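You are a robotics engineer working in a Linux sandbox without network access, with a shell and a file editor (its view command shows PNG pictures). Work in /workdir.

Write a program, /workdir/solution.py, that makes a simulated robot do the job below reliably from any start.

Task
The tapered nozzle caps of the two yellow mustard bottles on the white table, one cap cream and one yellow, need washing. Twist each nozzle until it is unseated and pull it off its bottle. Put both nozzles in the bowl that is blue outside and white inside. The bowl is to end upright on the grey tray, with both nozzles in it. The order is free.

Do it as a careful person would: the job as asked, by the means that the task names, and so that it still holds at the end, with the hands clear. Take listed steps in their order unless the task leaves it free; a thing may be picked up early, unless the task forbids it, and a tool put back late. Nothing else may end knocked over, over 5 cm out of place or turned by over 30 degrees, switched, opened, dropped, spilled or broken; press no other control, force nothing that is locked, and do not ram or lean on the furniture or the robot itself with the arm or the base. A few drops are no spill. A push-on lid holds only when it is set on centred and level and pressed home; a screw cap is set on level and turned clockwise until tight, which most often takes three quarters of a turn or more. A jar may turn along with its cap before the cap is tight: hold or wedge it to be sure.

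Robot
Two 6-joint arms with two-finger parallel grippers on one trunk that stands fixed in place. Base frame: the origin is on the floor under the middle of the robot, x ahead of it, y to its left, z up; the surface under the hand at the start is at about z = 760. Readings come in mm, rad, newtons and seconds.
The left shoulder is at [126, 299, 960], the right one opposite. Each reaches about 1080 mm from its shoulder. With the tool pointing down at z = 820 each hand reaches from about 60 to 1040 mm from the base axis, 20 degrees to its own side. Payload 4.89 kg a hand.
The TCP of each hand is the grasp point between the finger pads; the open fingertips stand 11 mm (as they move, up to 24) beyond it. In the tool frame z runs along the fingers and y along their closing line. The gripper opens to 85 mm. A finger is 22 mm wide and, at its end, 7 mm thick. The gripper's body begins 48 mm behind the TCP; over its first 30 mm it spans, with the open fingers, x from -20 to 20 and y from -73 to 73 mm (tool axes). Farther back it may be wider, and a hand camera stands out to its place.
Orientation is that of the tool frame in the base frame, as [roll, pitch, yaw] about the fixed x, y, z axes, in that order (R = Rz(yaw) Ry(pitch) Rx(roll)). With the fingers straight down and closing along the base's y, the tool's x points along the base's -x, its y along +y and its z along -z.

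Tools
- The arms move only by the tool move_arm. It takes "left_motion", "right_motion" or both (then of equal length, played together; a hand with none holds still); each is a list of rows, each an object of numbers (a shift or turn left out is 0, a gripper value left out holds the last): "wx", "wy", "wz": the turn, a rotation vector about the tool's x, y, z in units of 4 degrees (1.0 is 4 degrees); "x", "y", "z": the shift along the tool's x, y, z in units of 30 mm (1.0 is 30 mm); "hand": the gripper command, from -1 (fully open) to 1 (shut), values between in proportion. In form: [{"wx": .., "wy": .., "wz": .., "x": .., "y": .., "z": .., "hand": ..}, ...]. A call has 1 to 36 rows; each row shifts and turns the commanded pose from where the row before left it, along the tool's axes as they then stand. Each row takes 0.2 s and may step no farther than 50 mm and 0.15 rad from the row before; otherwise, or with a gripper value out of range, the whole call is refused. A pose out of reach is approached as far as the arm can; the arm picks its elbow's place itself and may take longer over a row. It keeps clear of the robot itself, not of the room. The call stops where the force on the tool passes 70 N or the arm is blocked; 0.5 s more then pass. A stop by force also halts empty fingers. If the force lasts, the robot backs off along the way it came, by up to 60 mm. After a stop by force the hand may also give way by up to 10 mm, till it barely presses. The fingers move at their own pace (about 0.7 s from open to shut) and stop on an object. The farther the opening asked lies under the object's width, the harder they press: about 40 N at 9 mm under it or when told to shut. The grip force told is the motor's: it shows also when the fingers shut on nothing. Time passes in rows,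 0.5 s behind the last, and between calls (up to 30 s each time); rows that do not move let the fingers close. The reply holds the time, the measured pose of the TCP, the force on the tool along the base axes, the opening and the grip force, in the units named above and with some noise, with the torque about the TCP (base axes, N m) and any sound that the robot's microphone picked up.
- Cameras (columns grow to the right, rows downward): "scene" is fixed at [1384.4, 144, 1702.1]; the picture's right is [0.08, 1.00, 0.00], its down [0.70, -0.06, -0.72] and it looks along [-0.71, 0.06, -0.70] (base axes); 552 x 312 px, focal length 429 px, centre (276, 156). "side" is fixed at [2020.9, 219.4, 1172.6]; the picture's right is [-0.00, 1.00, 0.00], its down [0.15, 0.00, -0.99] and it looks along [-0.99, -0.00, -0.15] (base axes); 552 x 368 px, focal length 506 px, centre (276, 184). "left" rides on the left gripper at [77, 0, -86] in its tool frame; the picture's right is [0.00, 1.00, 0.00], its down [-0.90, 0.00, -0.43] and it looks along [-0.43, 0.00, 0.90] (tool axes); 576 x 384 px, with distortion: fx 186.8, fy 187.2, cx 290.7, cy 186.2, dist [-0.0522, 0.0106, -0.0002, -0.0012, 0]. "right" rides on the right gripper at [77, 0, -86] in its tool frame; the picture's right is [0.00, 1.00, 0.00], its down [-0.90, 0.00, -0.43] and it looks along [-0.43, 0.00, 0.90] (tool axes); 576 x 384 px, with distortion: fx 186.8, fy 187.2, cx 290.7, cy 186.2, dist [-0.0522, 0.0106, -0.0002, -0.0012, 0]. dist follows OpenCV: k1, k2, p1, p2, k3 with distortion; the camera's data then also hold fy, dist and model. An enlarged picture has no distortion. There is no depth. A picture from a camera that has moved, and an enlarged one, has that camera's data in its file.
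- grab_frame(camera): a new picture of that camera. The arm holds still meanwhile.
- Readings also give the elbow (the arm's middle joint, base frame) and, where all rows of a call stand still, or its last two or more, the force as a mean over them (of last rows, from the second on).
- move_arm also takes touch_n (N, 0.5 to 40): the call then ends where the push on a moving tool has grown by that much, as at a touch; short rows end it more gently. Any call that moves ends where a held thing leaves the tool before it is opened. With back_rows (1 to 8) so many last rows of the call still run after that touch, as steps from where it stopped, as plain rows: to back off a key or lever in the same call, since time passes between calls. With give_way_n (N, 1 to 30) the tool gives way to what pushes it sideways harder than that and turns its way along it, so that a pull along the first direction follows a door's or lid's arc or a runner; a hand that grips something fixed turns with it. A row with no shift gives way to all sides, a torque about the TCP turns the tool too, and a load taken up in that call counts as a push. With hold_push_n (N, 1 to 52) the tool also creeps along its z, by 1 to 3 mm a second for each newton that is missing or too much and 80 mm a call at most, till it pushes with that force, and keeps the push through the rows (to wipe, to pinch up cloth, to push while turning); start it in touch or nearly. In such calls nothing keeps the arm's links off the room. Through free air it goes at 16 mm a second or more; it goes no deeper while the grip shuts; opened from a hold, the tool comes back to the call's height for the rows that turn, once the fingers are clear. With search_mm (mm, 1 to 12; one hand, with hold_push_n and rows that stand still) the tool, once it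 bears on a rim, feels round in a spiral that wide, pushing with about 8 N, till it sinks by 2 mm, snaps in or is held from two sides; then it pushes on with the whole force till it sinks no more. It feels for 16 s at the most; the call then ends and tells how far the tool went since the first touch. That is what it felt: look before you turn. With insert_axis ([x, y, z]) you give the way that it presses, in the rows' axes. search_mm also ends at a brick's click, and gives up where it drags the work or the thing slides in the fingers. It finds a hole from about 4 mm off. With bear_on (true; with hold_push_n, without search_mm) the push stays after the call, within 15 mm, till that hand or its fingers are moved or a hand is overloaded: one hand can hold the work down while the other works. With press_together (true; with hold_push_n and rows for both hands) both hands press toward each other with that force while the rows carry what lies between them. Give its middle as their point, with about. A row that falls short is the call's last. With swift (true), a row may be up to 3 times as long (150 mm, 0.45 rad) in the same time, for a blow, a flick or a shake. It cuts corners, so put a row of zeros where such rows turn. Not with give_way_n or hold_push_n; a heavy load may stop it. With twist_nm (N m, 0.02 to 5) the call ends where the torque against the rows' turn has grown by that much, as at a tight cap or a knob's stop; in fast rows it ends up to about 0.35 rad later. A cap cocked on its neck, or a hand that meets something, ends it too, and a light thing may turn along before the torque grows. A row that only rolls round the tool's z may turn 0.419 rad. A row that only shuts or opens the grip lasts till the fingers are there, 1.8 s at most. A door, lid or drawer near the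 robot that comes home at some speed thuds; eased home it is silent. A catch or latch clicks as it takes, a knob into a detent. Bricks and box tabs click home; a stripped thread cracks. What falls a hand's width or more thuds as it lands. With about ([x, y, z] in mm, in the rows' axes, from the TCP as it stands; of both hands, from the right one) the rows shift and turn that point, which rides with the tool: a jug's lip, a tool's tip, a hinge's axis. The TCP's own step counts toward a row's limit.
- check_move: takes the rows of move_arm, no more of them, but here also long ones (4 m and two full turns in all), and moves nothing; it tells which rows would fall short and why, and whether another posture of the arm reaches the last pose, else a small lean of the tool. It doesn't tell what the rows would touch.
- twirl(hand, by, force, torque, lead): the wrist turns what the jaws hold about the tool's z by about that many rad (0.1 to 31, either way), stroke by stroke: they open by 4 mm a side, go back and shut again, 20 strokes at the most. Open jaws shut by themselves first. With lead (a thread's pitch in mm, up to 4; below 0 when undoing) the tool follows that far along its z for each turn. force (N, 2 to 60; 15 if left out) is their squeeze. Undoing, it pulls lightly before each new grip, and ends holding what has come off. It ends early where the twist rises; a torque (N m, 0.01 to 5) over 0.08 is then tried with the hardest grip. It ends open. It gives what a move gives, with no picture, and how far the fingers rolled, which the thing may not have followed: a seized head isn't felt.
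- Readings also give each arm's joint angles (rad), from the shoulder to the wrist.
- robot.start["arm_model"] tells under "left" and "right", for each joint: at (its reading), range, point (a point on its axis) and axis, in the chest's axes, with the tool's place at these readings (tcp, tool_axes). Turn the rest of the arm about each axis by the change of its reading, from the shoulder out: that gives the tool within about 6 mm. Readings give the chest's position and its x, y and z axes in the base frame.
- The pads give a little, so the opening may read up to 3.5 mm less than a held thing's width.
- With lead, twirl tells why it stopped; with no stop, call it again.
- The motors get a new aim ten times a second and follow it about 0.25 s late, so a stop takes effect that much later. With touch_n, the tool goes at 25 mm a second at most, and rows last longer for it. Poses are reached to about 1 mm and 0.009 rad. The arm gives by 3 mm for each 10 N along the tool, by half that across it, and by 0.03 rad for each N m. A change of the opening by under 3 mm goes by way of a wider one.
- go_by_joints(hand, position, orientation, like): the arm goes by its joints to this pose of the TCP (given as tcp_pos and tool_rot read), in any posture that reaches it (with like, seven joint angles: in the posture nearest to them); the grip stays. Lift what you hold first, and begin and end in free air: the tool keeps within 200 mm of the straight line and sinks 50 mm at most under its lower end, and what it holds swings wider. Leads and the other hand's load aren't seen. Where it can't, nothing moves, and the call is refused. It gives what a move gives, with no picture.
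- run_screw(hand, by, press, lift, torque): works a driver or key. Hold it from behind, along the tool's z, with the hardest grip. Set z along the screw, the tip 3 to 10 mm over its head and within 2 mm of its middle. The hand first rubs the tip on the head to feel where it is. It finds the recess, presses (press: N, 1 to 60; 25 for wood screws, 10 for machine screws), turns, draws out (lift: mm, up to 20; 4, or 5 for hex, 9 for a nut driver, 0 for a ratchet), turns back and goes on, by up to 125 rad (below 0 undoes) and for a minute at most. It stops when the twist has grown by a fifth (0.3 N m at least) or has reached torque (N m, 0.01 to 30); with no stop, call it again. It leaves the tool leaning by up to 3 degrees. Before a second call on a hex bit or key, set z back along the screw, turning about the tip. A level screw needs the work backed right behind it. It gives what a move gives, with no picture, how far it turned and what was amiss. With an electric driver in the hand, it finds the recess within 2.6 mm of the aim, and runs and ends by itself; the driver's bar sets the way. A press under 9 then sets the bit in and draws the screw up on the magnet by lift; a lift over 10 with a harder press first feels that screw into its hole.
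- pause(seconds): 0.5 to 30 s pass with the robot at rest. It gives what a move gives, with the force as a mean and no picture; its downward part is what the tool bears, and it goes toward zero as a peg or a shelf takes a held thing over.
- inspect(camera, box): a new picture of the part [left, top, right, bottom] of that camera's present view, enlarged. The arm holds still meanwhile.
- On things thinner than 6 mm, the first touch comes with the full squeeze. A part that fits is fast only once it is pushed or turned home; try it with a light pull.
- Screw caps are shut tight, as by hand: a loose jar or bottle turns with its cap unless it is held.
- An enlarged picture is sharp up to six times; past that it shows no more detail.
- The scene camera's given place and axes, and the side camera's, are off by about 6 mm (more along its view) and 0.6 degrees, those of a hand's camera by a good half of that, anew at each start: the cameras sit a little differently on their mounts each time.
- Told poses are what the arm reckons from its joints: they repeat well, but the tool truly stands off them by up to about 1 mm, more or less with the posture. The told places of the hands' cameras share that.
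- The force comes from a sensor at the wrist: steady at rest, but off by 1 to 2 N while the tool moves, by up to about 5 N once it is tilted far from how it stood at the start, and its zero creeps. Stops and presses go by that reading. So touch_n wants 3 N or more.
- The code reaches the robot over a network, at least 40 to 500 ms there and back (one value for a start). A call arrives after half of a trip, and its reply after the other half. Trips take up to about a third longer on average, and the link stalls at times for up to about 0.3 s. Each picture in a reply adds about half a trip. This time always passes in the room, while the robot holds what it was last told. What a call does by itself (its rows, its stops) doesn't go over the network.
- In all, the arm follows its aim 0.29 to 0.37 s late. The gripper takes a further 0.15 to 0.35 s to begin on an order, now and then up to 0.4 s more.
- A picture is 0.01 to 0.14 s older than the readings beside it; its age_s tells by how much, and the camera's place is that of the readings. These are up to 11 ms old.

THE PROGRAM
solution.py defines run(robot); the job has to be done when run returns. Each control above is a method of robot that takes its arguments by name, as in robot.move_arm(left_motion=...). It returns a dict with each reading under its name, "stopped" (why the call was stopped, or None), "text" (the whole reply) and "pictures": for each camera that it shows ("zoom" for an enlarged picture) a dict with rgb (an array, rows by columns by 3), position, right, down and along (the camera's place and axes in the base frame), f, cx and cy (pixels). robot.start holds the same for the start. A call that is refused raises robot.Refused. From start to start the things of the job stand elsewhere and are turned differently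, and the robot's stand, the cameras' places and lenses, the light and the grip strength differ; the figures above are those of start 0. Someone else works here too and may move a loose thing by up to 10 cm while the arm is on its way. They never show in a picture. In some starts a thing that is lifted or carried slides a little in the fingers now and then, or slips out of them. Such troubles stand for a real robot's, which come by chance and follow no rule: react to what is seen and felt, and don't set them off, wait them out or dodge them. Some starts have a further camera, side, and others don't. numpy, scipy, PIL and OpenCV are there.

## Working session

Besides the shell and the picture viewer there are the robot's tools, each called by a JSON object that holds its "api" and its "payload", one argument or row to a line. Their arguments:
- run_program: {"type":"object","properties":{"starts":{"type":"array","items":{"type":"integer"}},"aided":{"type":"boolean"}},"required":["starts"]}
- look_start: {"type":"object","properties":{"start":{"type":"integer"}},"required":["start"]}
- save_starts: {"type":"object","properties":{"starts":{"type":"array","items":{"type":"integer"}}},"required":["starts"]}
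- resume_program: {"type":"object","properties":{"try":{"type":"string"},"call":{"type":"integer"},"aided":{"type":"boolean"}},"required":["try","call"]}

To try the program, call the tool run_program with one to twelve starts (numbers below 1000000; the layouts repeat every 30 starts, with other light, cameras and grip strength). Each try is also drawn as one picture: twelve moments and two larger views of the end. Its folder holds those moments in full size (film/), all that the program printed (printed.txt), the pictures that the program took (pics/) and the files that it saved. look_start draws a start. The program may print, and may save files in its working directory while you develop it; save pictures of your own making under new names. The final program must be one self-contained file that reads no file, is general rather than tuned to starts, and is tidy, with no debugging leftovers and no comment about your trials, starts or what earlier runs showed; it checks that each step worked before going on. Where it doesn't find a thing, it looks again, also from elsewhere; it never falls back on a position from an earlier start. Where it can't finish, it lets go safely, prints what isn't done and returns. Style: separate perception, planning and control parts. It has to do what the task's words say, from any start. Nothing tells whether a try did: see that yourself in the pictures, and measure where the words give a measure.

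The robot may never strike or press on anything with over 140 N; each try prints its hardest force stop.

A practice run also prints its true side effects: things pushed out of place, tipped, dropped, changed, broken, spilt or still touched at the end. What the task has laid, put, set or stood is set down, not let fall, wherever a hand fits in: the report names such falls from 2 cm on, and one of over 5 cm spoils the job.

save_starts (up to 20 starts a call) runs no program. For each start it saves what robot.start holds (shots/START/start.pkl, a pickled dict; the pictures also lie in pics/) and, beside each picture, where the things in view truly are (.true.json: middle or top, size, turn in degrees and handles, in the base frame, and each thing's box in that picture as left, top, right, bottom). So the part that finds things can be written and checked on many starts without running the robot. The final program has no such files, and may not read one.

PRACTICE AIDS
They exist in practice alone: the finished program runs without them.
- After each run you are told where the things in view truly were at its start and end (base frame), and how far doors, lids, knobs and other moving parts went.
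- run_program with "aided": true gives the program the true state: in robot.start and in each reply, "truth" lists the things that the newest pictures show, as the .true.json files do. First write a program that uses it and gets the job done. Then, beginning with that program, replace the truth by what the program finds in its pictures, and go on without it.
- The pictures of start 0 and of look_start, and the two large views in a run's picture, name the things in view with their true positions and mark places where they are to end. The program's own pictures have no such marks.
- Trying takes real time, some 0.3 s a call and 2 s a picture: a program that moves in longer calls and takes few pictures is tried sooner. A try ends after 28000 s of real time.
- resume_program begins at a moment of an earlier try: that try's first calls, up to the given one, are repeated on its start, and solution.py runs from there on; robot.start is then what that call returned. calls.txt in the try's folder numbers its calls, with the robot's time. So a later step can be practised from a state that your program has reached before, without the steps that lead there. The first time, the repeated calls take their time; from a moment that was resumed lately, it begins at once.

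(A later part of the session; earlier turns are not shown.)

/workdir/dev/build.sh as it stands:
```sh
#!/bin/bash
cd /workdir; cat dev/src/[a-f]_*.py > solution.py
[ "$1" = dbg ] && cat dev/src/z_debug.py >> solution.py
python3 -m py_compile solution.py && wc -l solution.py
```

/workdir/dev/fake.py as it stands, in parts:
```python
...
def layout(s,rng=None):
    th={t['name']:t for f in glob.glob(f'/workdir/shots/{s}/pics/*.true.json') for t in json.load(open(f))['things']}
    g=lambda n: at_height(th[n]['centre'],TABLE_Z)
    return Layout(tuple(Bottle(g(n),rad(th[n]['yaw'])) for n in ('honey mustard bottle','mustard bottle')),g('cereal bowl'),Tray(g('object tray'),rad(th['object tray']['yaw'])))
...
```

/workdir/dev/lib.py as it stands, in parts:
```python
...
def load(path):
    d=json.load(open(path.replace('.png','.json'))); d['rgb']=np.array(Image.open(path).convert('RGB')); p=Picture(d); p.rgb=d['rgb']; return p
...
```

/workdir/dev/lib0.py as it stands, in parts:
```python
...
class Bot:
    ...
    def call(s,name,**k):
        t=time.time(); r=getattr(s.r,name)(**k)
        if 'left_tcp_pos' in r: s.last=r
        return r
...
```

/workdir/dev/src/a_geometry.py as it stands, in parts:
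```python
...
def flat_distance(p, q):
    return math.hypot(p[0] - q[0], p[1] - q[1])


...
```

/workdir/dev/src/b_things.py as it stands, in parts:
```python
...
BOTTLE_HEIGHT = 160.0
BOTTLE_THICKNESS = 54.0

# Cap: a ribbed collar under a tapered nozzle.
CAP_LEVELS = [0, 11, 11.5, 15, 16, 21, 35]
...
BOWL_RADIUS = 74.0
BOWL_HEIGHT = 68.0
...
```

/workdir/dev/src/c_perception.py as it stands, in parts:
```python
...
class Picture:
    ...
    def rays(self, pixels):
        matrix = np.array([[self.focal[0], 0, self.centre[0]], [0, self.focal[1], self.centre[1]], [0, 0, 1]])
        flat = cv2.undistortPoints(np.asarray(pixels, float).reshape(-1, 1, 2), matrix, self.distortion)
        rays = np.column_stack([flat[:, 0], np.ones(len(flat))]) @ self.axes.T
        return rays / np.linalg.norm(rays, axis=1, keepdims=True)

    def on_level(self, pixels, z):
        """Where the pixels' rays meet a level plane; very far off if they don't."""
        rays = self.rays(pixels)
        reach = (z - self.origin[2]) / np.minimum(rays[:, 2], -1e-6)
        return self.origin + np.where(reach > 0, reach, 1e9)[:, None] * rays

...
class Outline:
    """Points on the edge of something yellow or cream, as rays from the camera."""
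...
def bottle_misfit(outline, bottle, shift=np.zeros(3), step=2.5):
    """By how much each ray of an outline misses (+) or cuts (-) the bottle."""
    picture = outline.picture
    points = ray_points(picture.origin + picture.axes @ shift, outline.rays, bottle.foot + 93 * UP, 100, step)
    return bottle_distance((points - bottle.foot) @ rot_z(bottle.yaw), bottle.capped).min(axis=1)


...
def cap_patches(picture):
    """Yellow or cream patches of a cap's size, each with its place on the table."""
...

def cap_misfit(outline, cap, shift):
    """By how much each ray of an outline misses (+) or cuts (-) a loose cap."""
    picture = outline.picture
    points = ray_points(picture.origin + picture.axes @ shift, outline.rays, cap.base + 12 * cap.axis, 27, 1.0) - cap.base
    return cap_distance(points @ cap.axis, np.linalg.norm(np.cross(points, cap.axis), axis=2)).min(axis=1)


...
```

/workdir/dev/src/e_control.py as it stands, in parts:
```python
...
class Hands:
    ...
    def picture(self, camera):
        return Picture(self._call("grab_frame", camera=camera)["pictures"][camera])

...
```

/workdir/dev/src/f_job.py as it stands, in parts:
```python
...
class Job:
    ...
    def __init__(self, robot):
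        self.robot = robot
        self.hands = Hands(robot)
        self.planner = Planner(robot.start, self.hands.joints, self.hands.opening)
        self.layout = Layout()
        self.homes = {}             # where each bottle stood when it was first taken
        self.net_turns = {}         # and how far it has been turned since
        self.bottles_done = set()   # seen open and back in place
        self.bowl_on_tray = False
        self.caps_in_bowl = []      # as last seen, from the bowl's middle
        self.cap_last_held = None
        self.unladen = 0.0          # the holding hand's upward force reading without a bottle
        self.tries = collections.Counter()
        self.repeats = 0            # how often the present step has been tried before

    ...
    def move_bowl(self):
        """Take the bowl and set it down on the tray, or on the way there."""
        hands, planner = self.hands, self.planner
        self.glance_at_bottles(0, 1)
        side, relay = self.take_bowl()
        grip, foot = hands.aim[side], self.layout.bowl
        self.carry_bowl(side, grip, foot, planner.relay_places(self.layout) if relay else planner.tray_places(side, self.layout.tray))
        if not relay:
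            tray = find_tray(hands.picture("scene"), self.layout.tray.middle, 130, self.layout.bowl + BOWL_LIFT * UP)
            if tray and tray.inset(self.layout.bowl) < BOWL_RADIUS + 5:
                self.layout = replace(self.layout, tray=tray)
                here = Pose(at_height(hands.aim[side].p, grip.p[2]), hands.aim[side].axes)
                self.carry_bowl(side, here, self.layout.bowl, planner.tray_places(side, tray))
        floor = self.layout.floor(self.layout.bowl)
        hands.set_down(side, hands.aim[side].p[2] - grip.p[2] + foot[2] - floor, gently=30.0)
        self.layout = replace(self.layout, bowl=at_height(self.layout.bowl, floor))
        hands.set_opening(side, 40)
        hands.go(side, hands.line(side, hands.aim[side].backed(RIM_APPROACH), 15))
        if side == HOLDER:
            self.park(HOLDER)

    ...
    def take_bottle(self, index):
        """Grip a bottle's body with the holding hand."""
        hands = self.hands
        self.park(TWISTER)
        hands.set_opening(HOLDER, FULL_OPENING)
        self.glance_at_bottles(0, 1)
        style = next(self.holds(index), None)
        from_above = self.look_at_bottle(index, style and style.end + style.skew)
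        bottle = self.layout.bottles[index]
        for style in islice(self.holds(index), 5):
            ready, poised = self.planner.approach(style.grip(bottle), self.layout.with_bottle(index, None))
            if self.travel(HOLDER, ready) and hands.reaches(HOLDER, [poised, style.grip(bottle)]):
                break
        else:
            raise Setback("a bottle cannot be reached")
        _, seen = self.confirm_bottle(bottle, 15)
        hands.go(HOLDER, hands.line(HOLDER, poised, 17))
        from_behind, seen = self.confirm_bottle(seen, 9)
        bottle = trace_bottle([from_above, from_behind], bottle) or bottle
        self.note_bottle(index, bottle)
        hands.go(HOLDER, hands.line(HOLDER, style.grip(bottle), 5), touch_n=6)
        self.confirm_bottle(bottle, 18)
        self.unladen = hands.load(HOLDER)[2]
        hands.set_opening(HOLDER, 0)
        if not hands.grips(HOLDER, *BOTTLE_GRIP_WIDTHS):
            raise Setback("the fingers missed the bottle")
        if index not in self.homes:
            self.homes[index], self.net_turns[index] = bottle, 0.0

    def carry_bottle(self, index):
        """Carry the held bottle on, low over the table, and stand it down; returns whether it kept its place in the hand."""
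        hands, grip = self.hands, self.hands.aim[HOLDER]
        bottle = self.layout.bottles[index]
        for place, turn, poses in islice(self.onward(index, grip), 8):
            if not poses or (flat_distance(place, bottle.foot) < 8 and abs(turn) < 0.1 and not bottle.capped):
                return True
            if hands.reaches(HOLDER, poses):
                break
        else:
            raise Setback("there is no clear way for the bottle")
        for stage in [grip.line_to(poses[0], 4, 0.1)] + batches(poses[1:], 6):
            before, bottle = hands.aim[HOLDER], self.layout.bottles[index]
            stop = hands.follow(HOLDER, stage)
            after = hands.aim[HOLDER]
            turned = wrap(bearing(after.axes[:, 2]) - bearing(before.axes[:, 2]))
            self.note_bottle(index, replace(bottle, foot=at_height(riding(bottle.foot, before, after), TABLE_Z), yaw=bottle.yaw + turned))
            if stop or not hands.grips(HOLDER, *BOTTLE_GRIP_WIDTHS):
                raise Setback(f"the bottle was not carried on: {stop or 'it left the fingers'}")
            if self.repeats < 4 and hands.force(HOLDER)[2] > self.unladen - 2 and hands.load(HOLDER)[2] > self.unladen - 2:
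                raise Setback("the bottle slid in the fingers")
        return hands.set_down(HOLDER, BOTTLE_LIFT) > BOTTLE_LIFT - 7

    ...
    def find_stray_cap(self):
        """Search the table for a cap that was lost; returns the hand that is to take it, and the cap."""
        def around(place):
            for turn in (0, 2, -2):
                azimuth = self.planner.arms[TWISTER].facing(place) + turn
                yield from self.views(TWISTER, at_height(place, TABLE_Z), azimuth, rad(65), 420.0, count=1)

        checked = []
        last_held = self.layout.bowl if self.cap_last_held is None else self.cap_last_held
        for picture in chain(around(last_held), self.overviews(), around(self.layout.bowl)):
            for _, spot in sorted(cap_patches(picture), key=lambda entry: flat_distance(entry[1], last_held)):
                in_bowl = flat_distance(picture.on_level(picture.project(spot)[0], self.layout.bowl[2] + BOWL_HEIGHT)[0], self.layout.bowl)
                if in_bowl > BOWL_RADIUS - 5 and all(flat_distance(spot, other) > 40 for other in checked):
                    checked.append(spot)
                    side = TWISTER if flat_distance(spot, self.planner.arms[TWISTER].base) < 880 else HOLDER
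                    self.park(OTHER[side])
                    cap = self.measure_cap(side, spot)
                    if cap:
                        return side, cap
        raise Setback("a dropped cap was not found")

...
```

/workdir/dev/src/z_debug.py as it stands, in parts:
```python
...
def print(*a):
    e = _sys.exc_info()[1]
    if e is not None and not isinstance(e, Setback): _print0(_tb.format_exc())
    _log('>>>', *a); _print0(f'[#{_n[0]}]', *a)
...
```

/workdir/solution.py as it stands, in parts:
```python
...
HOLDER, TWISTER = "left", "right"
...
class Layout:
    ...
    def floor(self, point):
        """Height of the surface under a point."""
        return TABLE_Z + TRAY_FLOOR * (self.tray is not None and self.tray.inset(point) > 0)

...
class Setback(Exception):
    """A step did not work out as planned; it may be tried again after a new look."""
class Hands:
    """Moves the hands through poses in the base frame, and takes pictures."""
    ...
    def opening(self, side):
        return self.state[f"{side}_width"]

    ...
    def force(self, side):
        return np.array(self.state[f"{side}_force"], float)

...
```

```bash
cd /workdir; grep -n ">>>" runs/011_start11/log.txt; awk '/^#16[0-9] /,/^#222/' runs/011_start11/log.txt | cut -c1-230 | head -90; for d in runs/011_*; do echo $d $(grep -A2 "move_bowl grab_frame {'camera': 'scene'}" $d/log.txt | grep find_tray); done
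```

```text
285:>>> Setback in uncap: the bottle slid in the fingers
354:>>> Done: both caps lie in the bowl, and the bowl stands on the tray.
#160  put_cap_in_bowl<uncap grab_frame {'camera': 'right'}
      est bowl [ 544.  -149.5  768. ]
#161 284.4 put_cap_in_bowl<uncap move_arm R 1  [564.1, -146.5, 886.2] F [-0.1, 0.4, 0.2] T [-0.09, 0.0, -0.03] w 36.7 48.9 
      truth ('nozzle', [564, -146, 880], -101, 0)
#162 287.8 put_cap_in_bowl<uncap move_arm R 13  [564.3, -146.2, 823.8] F [0.4, 0.2, -0.1] T [-0.04, 0.06, -0.01] w 36.7 48.2 
      truth ('nozzle', [564, -146, 817], -101, 0)
#163 290.8 put_cap_in_bowl<uncap move_arm R 17  [564.6, -145.9, 807.9] F [0.7, 0.5, 0.2] T [-0.09, 0.11, 0.0] w 36.7 48.5 STOP stopped in row 11 (right hand): TOUCH
      truth ('nozzle', [565, -145, 801], -101, 0) ('nozzle', [532, -153, 793], 176, 13)
#164 292.2 put_cap_in_bowl<uncap move_arm R 1 -0.09882352941176475 [563.4, -145.9, 807.5] F [0.6, 0.5, 0.1] T [-0.07, 0.08, -0.01] w 46.3 0.0 
      truth ('nozzle', [568, -144, 794], -100, 20) ('nozzle', [531, -153, 793], 176, 13)
#165 294.6 put_cap_in_bowl<uncap move_arm R 8  [563.9, -146.5, 917.9] F [0.7, 0.1, -0.3] T [-0.02, 0.1, -0.03] w 46.3 0.0 
#167 298.3 travel<park move_arm R 14  [491.4, -550.7, 1127.9] F [1.0, 0.9, 0.3] T [-0.13, 0.16, -0.02] w 46.3 0.1 
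#168 299.4 travel<park move_arm R 1  [490.5, -550.6, 1129.7] F [0.4, 1.3, 0.3] T [-0.17, 0.06, -0.02] w 46.3 0.0 
#169  glance_at_bottles<uncap grab_frame {'camera': 'scene'}
#171 301.6 carry_bottle<uncap move_arm L 3  [580.3, 240.9, 871.1] F [0.5, 1.5, -3.9] T [-0.05, 0.16, -0.16] w 54.5 47.2 
      truth ('honey ', [584, 241, 852], -175, 1)
      est bottle 1 [585.2 238.9] 8.3 False
#172 303.7 carry_bottle<uncap move_arm L 6  [565.0, 282.6, 870.9] F [0.6, 0.8, -2.5] T [-0.13, 0.34, -0.06] w 54.5 47.6 
      truth ('honey ', [569, 285, 852], -147, 1)
      est bottle 1 [570.4 284.2] 35.5 False
#173 304.9 carry_bottle<uncap pause {'seconds': 0.5} [0.24, 0.56, 0.26] [0.69, 0.68, -2.76]
      truth ('honey ', [569, 285, 852], -148, 1)
>>> Setback in uncap: the bottle slid in the fingers
#174 307.2 let_go move_arm L 36  [566.2, 283.5, 858.9] F [0.8, 0.5, -2.3] T [-0.14, 0.3, -0.05] w 54.5 47.5 STOP stopped in row 8 (left hand): TOUCH
      truth ('honey ', [569, 285, 840], -148, 1)
#175 308.8 let_go move_arm L 1 -1.0 [565.2, 283.8, 858.8] F [0.9, 0.8, 2.0] T [-0.13, 0.38, -0.04] w 84.7 0.0 
      truth ('honey ', [569, 286, 840], -148, 0)
#176 311.5 release_bottle<let_go move_arm L 9  [512.6, 256.4, 994.6] F [0.7, 0.6, 1.2] T [-0.07, 0.28, -0.04] w 84.7 0.0 
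#178 313.7 travel<look_at_bottle move_arm L 6  [536.9, 268.2, 1065.6] F [0.6, 0.9, 0.3] T [-0.09, 0.12, -0.02] w 84.7 0.0 
#179  look_at_bottle<review_bottle grab_frame {'camera': 'left'}
      est bottle 1 [568.6 286.7] -148.4 False
#181 317.3 travel<park move_arm L 9  [488.9, 551.3, 1129.4] F [0.2, -0.6, 0.0] T [0.09, -0.02, 0.0] w 84.7 0.0 
#183 320.7 travel<look_at_tray move_arm R 12  [544.9, -154.1, 1112.8] F [0.8, 0.4, 0.1] T [-0.07, 0.11, -0.03] w 46.3 0.0 
#184  look_at_tray<review_bowl grab_frame {'camera': 'right'}
      find_tray (array([ 550., -154.]), 0)
      est tray [ 550. -154.] 0
      est bowl [ 545.5 -149.5  768. ]
      caps [array([-21.6,  -3. ,   0. ]), array([13.7,  4.3,  0. ])] True
#186 324.7 travel<park move_arm R 12  [490.3, -550.8, 1129.8] F [0.6, 0.6, 0.0] T [-0.09, 0.11, -0.02] w 46.3 0.0 
#187  glance_at_bottles<take_bottle grab_frame {'camera': 'scene'}
#189 328.5 travel<look_at_bottle move_arm L 9  [537.5, 268.1, 1065.1] F [0.2, 0.9, 1.0] T [-0.13, 0.11, -0.03] w 84.7 0.1 
#190  look_at_bottle<take_bottle grab_frame {'camera': 'left'}
      est bottle 1 [568.2 286.8] -148.7 False
#192 331.5 travel<take_bottle move_arm L 6  [509.1, 251.1, 991.4] F [1.0, 0.6, 1.9] T [-0.12, 0.37, 0.0] w 84.7 0.0 
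#194  confirm_bottle<take_bottle grab_frame {'camera': 'left'}
#195 334.0 take_bottle<uncap move_arm L 6  [508.9, 250.9, 891.5] F [0.1, 0.4, 1.9] T [-0.12, 0.31, -0.03] w 84.7 0.0 
#196  confirm_bottle<take_bottle grab_frame {'camera': 'left'}
      est bottle 1 [568.8 287.3] -148.9 False
#197 338.3 take_bottle<uncap move_arm L 15  [561.3, 283.0, 856.4] F [0.0, 0.5, 1.9] T [-0.13, 0.29, -0.05] w 84.7 0.0 
#198  confirm_bottle<take_bottle grab_frame {'camera': 'left'}
#199 340.0 take_bottle<uncap pause {'seconds': 0.5} [0.93, 0.16, -0.1] [0.4, 0.33, 1.79]
#200 342.2 take_bottle<uncap move_arm L 1 1.0 [561.3, 282.6, 856.4] F [0.3, -0.1, 1.8] T [-0.09, 0.3, -0.04] w 54.5 48.4 
      truth ('honey ', [569, 287, 840], -148, 0)
#202 343.8 carry_bottle<uncap move_arm L 3  [560.9, 283.0, 868.1] F [0.3, 0.8, -3.0] T [-0.13, 0.29, -0.08] w 54.5 47.7 
      truth ('honey ', [568, 287, 852], -148, 0)
      est bottle 1 [568.8 287.3] -148.9 False
#203 345.8 carry_bottle<uncap move_arm L 6  [548.8, 325.6, 868.1] F [0.5, -0.6, -2.9] T [-0.13, 0.25, 0.06] w 54.5 48.4 
      truth ('honey ', [553, 333, 852], -120, 0)
      est bottle 1 [553.8 333.4] -121.5 False
#204 347.9 carry_bottle<uncap move_arm L 6  [538.8, 370.1, 867.8] F [0.9, -1.6, -3.1] T [-0.08, 0.19, 0.05] w 54.5 48.2 
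      truth ('honey ', [539, 379, 852], -93, 0)
      est bottle 1 [538.8 379.5] -94.1 False
#205 350.0 carry_bottle<uncap move_arm L 6  [528.0, 417.1, 867.7] F [0.9, -2.9, -3.5] T [0.06, 0.09, -0.11] w 54.5 48.6 
      truth ('honey ', [524, 425, 852], -65, 0)
      est bottle 1 [523.8 425.6] -66.7 False
#206 352.0 carry_bottle<uncap move_arm L 6  [517.0, 465.1, 867.2] F [1.1, -3.8, -4.4] T [0.22, 0.11, -0.35] w 54.5 48.3 
      truth ('honey ', [510, 470, 851], -38, 0)
      est bottle 1 [508.9 471.6] -39.3 False
#207 354.0 carry_bottle<uncap move_arm L 6  [504.1, 515.4, 866.7] F [0.6, -3.5, -5.0] T [0.24, 0.08, -0.45] w 54.5 48.5 
      truth ('honey ', [495, 517, 851], -11, 1)
      est bottle 1 [493.9 517.7] -12.0 False
#208 355.8 carry_bottle<uncap move_arm L 5  [491.8, 557.8, 866.6] F [1.6, -3.9, -5.1] T [0.25, 0.12, -0.54] w 54.5 48.5 
      truth ('honey ', [483, 556, 851], 12, 1)
      est bottle 1 [481.4 556.1] 10.9 False
#209 358.0 carry_bottle<uncap move_arm L 13  [491.2, 557.8, 856.3] F [1.5, -3.0, -4.8] T [0.18, 0.09, -0.41] w 54.5 48.4 STOP stopped in row 7 (left hand): TOUCH
      truth ('honey ', [482, 556, 840], 12, 1)
#210 359.6 release_bottle<uncap move_arm L 1 -1.0 [491.1, 557.8, 856.3] F [1.4, -3.1, -0.6] T [0.18, 0.12, -0.43] w 84.7 0.1 
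      truth ('honey ', [482, 555, 840], 12, 0)
#211 362.2 release_bottle<uncap move_arm L 9  [550.1, 569.7, 991.9] F [1.2, -2.8, -1.4] T [0.15, 0.22, -0.41] w 84.7 0.0 
#213 364.4 travel<look_at_bottle move_arm L 6  [517.8, 564.4, 1065.0] F [1.0, -1.2, -1.0] T [0.15, 0.13, -0.11] w 84.7 0.1 
#214  look_at_bottle<review_bottle grab_frame {'camera': 'left'}
      est bottle 1 [486.4 553.1] -169.0 False
#216 368.3 travel<look_at_tray move_arm R 12  [544.4, -153.8, 1112.5] F [0.0, 0.7, 0.2] T [-0.11, 0.0, -0.03] w 46.3 0.1 
#217  look_at_tray<review_bowl grab_frame {'camera': 'right'}
      find_tray (array([ 550., -154.]), 0)
      est tray [ 550. -154.] 0
      est bowl [ 545.5 -149.5  768. ]
      caps [array([-20.9,  -2.9,   0. ]), array([14.3,  4.2,  0. ])] True
#219 374.3 travel<park move_arm L 22  [490.2, 551.9, 1130.4] F [0.1, -0.1, -0.4] T [0.03, -0.01, 0.01] w 84.7 0.1 
#220 375.4 travel<park move_arm L 1  [490.3, 549.1, 1130.8] F [0.2, 0.0, -0.2] T [0.0, -0.01, 0.02] w 84.7 0.1 
runs/011_start1 find_tray (array([ 564., -275.]), 0)
runs/011_start11 find_tray (array([ 580., -117.]), 0)
runs/011_start12 find_tray (array([ 663., -108.]), 0)
runs/011_start13 find_tray (array([ 597., -167.]), 0)
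runs/011_start14 find_tray (array([684., -98.]), 0)
runs/011_start2 find_tray (array([ 533., -282.]), 0)
runs/011_start3 find_tray (array([ 674., -182.]), 0)
runs/011_start31 find_tray (array([ 543., -248.]), 0)
runs/011_start32 find_tray (array([ 550., -259.]), 0)
runs/011_start33 find_tray (array([ 663., -168.]), 0)
runs/011_start47 find_tray (array([ 592., -215.]), 4)
runs/011_start5 find_tray (array([ 613., -272.]), 0)
```

```bash
cd /workdir; cat > dev/dist.py <<'E'
import sys,re,ast,math
for d in sys.argv[1:]:
    last={}; call=''; out=[]
    for l in open(d+'/log.txt'):
        if l.startswith('#'): call=l.strip()
        if 'truth' in l:
            items=ast.literal_eval('['+l.split('truth',1)[1].strip().replace(') (','), (')+']')
            for n,c,y,t in items:
                if n=='nozzle': continue
                if n in last:
                    dd=math.dist(c[:2],last[n][:2])
                    if dd>4 and not re.search('carry_b',call): out.append(f"  {n} moved {dd:.0f} {last[n]}->{c} tilt {t} at {call[:90]}")
                    elif t and t>4: out.append(f"  {n} tilt {t} {c} at {call[:90]}")
                last[n]=c
    print(d); print('\n'.join(out[:12]))
E
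python3 dev/dist.py runs/011_* runs/008_* runs/009_* runs/010_* 2>&1 | grep -v '^$' | cut -c1-200
```

```text
runs/011_start1
runs/011_start11
  cereal moved 7 [578, 366, 794]->[584, 370, 795] tilt 1 at #17 21.7 take_bowl<move_bowl move_arm L 1 1.0 [571.8, 298.4, 818.5] F [-0.7, -0.5, 1.1] T 
runs/011_start12
  mustar moved 5 [962, 406, 843]->[958, 403, 843] tilt 0 at #65 87.0 take_bottle<uncap move_arm L 1 1.0 [955.8, 415.2, 856.3] F [2.0, 0.5, 2.7] T [-0.
runs/011_start13
  cereal moved 4 [513, 201, 794]->[509, 199, 795] tilt 2 at #17 21.7 take_bowl<move_bowl move_arm R 1 1.0 [545.5, 134.6, 819.0] F [0.6, 1.4, 0.8] T [0
runs/011_start14
  cereal moved 6 [637, 364, 794]->[633, 369, 794] tilt 0 at #17 26.3 take_bowl<move_bowl move_arm L 1 1.0 [620.9, 297.9, 817.9] F [-0.1, 0.3, 0.0] T [
  mustar moved 6 [962, 395, 843]->[956, 393, 843] tilt 0 at #59 101.2 take_bottle<uncap move_arm L 1 1.0 [954.9, 406.6, 855.1] F [-1.1, 1.3, 3.0] T [-
runs/011_start2
runs/011_start3
  cereal moved 9 [526, 180, 794]->[524, 189, 794] tilt 0 at #17 24.2 take_bowl<move_bowl move_arm R 1 1.0 [559.6, 124.8, 819.4] F [-0.2, -1.0, 0.5] T 
  cereal moved 4 [642, -175, 798]->[639, -172, 798] tilt 0 at #84 153.3 put_cap_in_bowl<uncap move_arm R 1 -0.09176470588235297 [621.6, -175.7, 801.6] F
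  mustar moved 5 [962, 330, 843]->[957, 328, 843] tilt 0 at #119 210.1 take_bottle<uncap move_arm L 1 1.0 [955.9, 340.5, 857.7] F [-0.9, -0.2, 3.7] T 
runs/011_start31
runs/011_start32
runs/011_start33
  cereal moved 5 [526, 180, 794]->[522, 183, 794] tilt 0 at #17 18.4 take_bowl<move_bowl move_arm R 1 1.0 [558.3, 118.6, 818.6] F [-0.1, -0.8, -0.9] T
runs/011_start47
  cereal moved 52 [480, 77, 794]->[532, 79, 794] tilt 0 at #14 20.0 take_bowl<move_bowl move_arm R 3  [413.5, 134.7, 861.4] F [0.2, 0.3, 0.4] T [-0.0
runs/011_start5
Traceback (most recent call last):
  File "/workdir/dev/dist.py", line 4, in <module>
    for l in open(d+'/log.txt'):
             ~~~~^^^^^^^^^^^^^^
FileNotFoundError: [Errno 2] No such file or directory: 'runs/008_start0/log.txt'
```

```bash
cd /workdir; python3 - <<'E'
p='dev/src/f_job.py'; s=open(p).read()
old=s[s.index("        if not relay:\n            tray = find_tray"):s.index("        floor = self.layout.floor(self.layout.bowl)\n")]
s=s.replace(old,'')
s=s.replace("""        self.unladen = 0.0          # the holding hand's upward force reading without a bottle
""","""        self.laden = 0.0            # the holding hand's upward force reading while it bears a bottle
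""")
s=s.replace("self.unladen = hands.load(HOLDER)[2]","self.laden = hands.load(HOLDER)[2] - BOTTLE_WEIGHT")
s=s.replace("""            if self.repeats < 4 and hands.force(HOLDER)[2] > self.unladen - 2 and hands.load(HOLDER)[2] > self.unladen - 2:
                raise Setback("the bottle slid in the fingers")
""","""            lighter = self.laden + 0.6 * BOTTLE_WEIGHT
            if self.repeats < 4 and hands.force(HOLDER)[2] > lighter and hands.load(HOLDER)[2] > lighter:
                raise Setback("the bottle slid in the fingers")
            self.laden = (self.laden + hands.force(HOLDER)[2]) / 2
""")
open(p,'w').write(s)
p='dev/src/b_things.py'; s=open(p).read()
s=s.replace("BOTTLE_THICKNESS = 54.0\n","BOTTLE_THICKNESS = 54.0\nBOTTLE_WEIGHT = 4.5             # newtons\n")
open(p,'w').write(s)

p='dev/src/c_perception.py'; s=open(p).read()
open(p,'w').write(s)

open('dev/src/y_fault.py','w').write('''

# ---- development only: lets things fall on purpose, to practise recovery
import sys as _sys, random as _random
FAULTS = FAULTS_HERE
_call1 = Hands._call
_rng = _random.Random()
_plan = {}
def _fault(self, tool, **a):
    if not _plan:
        _rng.seed(int(np.asarray(self.robot.start['pictures']['scene']['rgb'], np.int64).sum()) + SEED_HERE)
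        _plan.update(cap=_rng.choice([0, 1]), bowl=_rng.randrange(0, 7), bottle=_rng.randrange(0, 12))
    f = _sys._getframe(1); names = []
    while f:
        if isinstance(f.f_locals.get('self'), Job): names.append(f.f_code.co_name)
        f = f.f_back
    side = 'left' if 'left_motion' in a else 'right' if 'right_motion' in a else None
    kind = None
    if tool == 'move_arm' and 'touch_n' not in a and 'hand' not in a[side + '_motion'][0]:
        rows = a[side + '_motion']
        if names[:2] == ['travel', 'put_cap_in_bowl'] and len(rows) > 4: kind = 'cap'
        if names[:1] == ['carry_bowl']: kind = 'bowl'
        if names[:1] == ['carry_bottle']: kind = 'bottle'
    if kind in FAULTS:
        _plan[kind] -= 1
        if _plan[kind] == -1:
            k = _rng.randrange(0, max(1, len(rows) - 3))
            rows = [dict(r) for r in rows[:k + 3]]
            rows[k]['hand'] = 1 - 2 * min(85, self.opening(side) + (8 if kind != 'bowl' else 14)) / 85
            _call1(self, tool, **{side + '_motion': rows})
            r = _call1(self, tool, **{side + '_motion': [{'hand': 1.0}]})
            r = dict(r, stopped='FAULT ' + kind)
            return r
    return _call1(self, tool, **a)
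Hands._call = _fault
''')
open('dev/build.sh','w').write('''#!/bin/bash
cd /workdir; cat dev/src/[a-f]_*.py > solution.py
[ -n "$2" ] && sed "s/FAULTS_HERE/'$2'.split(',')/; s/SEED_HERE/${3:-0}/" dev/src/y_fault.py >> solution.py
[ "$1" = dbg ] && cat dev/src/z_debug.py >> solution.py
python3 -m py_compile solution.py && wc -l solution.py
''')
E
grep -n "carry_bowl" dev/src/f_job.py; sed -n '/def move_bowl/,/# ---- the bottles/p' dev/src/f_job.py; cat dev/lib.py; cat dev/tile.py
```

```text
191:    def carry_bowl(self, side, grip, foot, places):
217:        self.carry_bowl(side, grip, foot, planner.relay_places(self.layout) if relay else planner.tray_places(side, self.layout.tray))
    def move_bowl(self):
        """Take the bowl and set it down on the tray, or on the way there."""
        hands, planner = self.hands, self.planner
        self.glance_at_bottles(0, 1)
        side, relay = self.take_bowl()
        grip, foot = hands.aim[side], self.layout.bowl
        self.carry_bowl(side, grip, foot, planner.relay_places(self.layout) if relay else planner.tray_places(side, self.layout.tray))
        floor = self.layout.floor(self.layout.bowl)
        hands.set_down(side, hands.aim[side].p[2] - grip.p[2] + foot[2] - floor, gently=30.0)
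        self.layout = replace(self.layout, bowl=at_height(self.layout.bowl, floor))
        hands.set_opening(side, 40)
        hands.go(side, hands.line(side, hands.aim[side].backed(RIM_APPROACH), 15))
        if side == HOLDER:
            self.park(HOLDER)

    # ---- the bottles
import sys, json, glob, pickle, time, re, os
from PIL import Image
for _f in sorted(glob.glob('/workdir/dev/src/[a-d]_*.py')): exec(open(_f).read())
np.set_printoptions(precision=1,suppress=True,linewidth=180)
def load(path):
    d=json.load(open(path.replace('.png','.json'))); d['rgb']=np.array(Image.open(path).convert('RGB')); p=Picture(d); p.rgb=d['rgb']; return p
def draw(p,rays,im,col):
    px,_=p.project(p.origin+300*rays)
    for u,v in px: cv2.circle(im,(int(round(u)),int(round(v))),1,col,-1)
def sheet(ims,n,out='/tmp/t.png'):
    h,w=max(i.shape[0] for i in ims),max(i.shape[1] for i in ims); W=np.zeros((h*((len(ims)+n-1)//n),w*n,3),np.uint8)
    for k,i in enumerate(ims): W[h*(k//n):h*(k//n)+i.shape[0],w*(k%n):w*(k%n)+i.shape[1]]=i
    Image.fromarray(W).save(out)
import ast
def labelled(run):
    """(step name, camera, picture path, truth dict, estimates) for each grab_frame of an aided debug run."""
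    f=run+'/log.txt' if os.path.exists(run+'/log.txt') else run+'/printed.txt'
    lines=open(f).read().split('\n'); pics=[p for p in sorted(glob.glob(run+'/pics/*.png'),key=lambda p:int(os.path.basename(p).split('_')[0])) if not os.path.basename(p).startswith('000')]
    truth={}; est={}; out=[]; k=0; pend=None; caps=[]
    for l in lines+['#']:
        if l.strip().startswith('truth'):
            for m in re.finditer(r"\('([a-z ]+)', (\[[^\]]*\]), (-?\d+), (\w+)\)",l):
                v=(np.array(ast.literal_eval(m[2]),float),int(m[3]),m[4])
                if m[1]=='nozzle': caps.append(v)
                else: truth[m[1].strip()]=v
            continue
        if pend: out.append(pend+(dict(truth,caps=list(caps)),dict(est))); pend=None
        m=re.match(r"\s+est bottle (\d) \[\s*(\S+)\s+(\S+?)\s*\] (\S+) (\w+)",l)
        if m: est[int(m[1])]=Bottle(np.array([float(m[2]),float(m[3]),TABLE_Z]),rad(float(m[4])),m[5]=='True')
        m=re.match(r"#\d+ \S* (\S+) (grab_frame|inspect) \{'camera': '(\w+)'",l)
        if m: pend=(m[1],m[3],pics[k]); k+=1
    return out
import sys
from PIL import Image, ImageDraw
out=sys.argv[1]; n=int(sys.argv[2]); fs=sys.argv[3:]
ims=[Image.open(f).convert('RGB') for f in fs]
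w=max(i.size[0] for i in ims); h=max(i.size[1] for i in ims)
M=Image.new('RGB',(w*n,h*((len(ims)+n-1)//n)))
for i,(f,im) in enumerate(zip(fs,ims)):
    ImageDraw.Draw(im).text((4,4),'/'.join(f.split('/')[-3::2]),fill=(255,0,0))
    M.paste(im,((i%n)*w,(i//n)*h))
M.save(out)
```

```bash
cd /workdir; python3 - <<'E'
p='dev/src/f_job.py'; s=open(p).read()
old=s[s.index("            for _, spot in sorted(cap_patches(picture)"):s.index("                    checked.append(spot)")]
new='''            for patch, spot in sorted(cap_patches(picture), key=lambda entry: flat_distance(entry[1], last_held)):
                if not in_line_with(picture, patch.pixel, self.layout.bottles, self.layout.bowl) and \\
                        all(flat_distance(spot, other) > 40 for other in checked):
'''
s=s.replace(old,new)
open(p,'w').write(s)
p='dev/src/c_perception.py'; s=open(p).read()
s=s.replace('''def cap_misfit(''','''def in_line_with(picture, pixel, bottles, bowl):
    """Whether a pixel shows one of the bottles, or the inside of the bowl."""
    sight = Outline(picture, picture.rays(pixel))
    return (flat_distance(picture.on_level(pixel, bowl[2] + BOWL_HEIGHT)[0], bowl) < BOWL_RADIUS - 5
            or any(bottle_misfit(sight, bottle)[0] < 6 for bottle in bottles))


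def cap_misfit(''')
open(p,'w').write(s)
E
dev/build.sh dbg cap 1
```

```text
1812 solution.py
```

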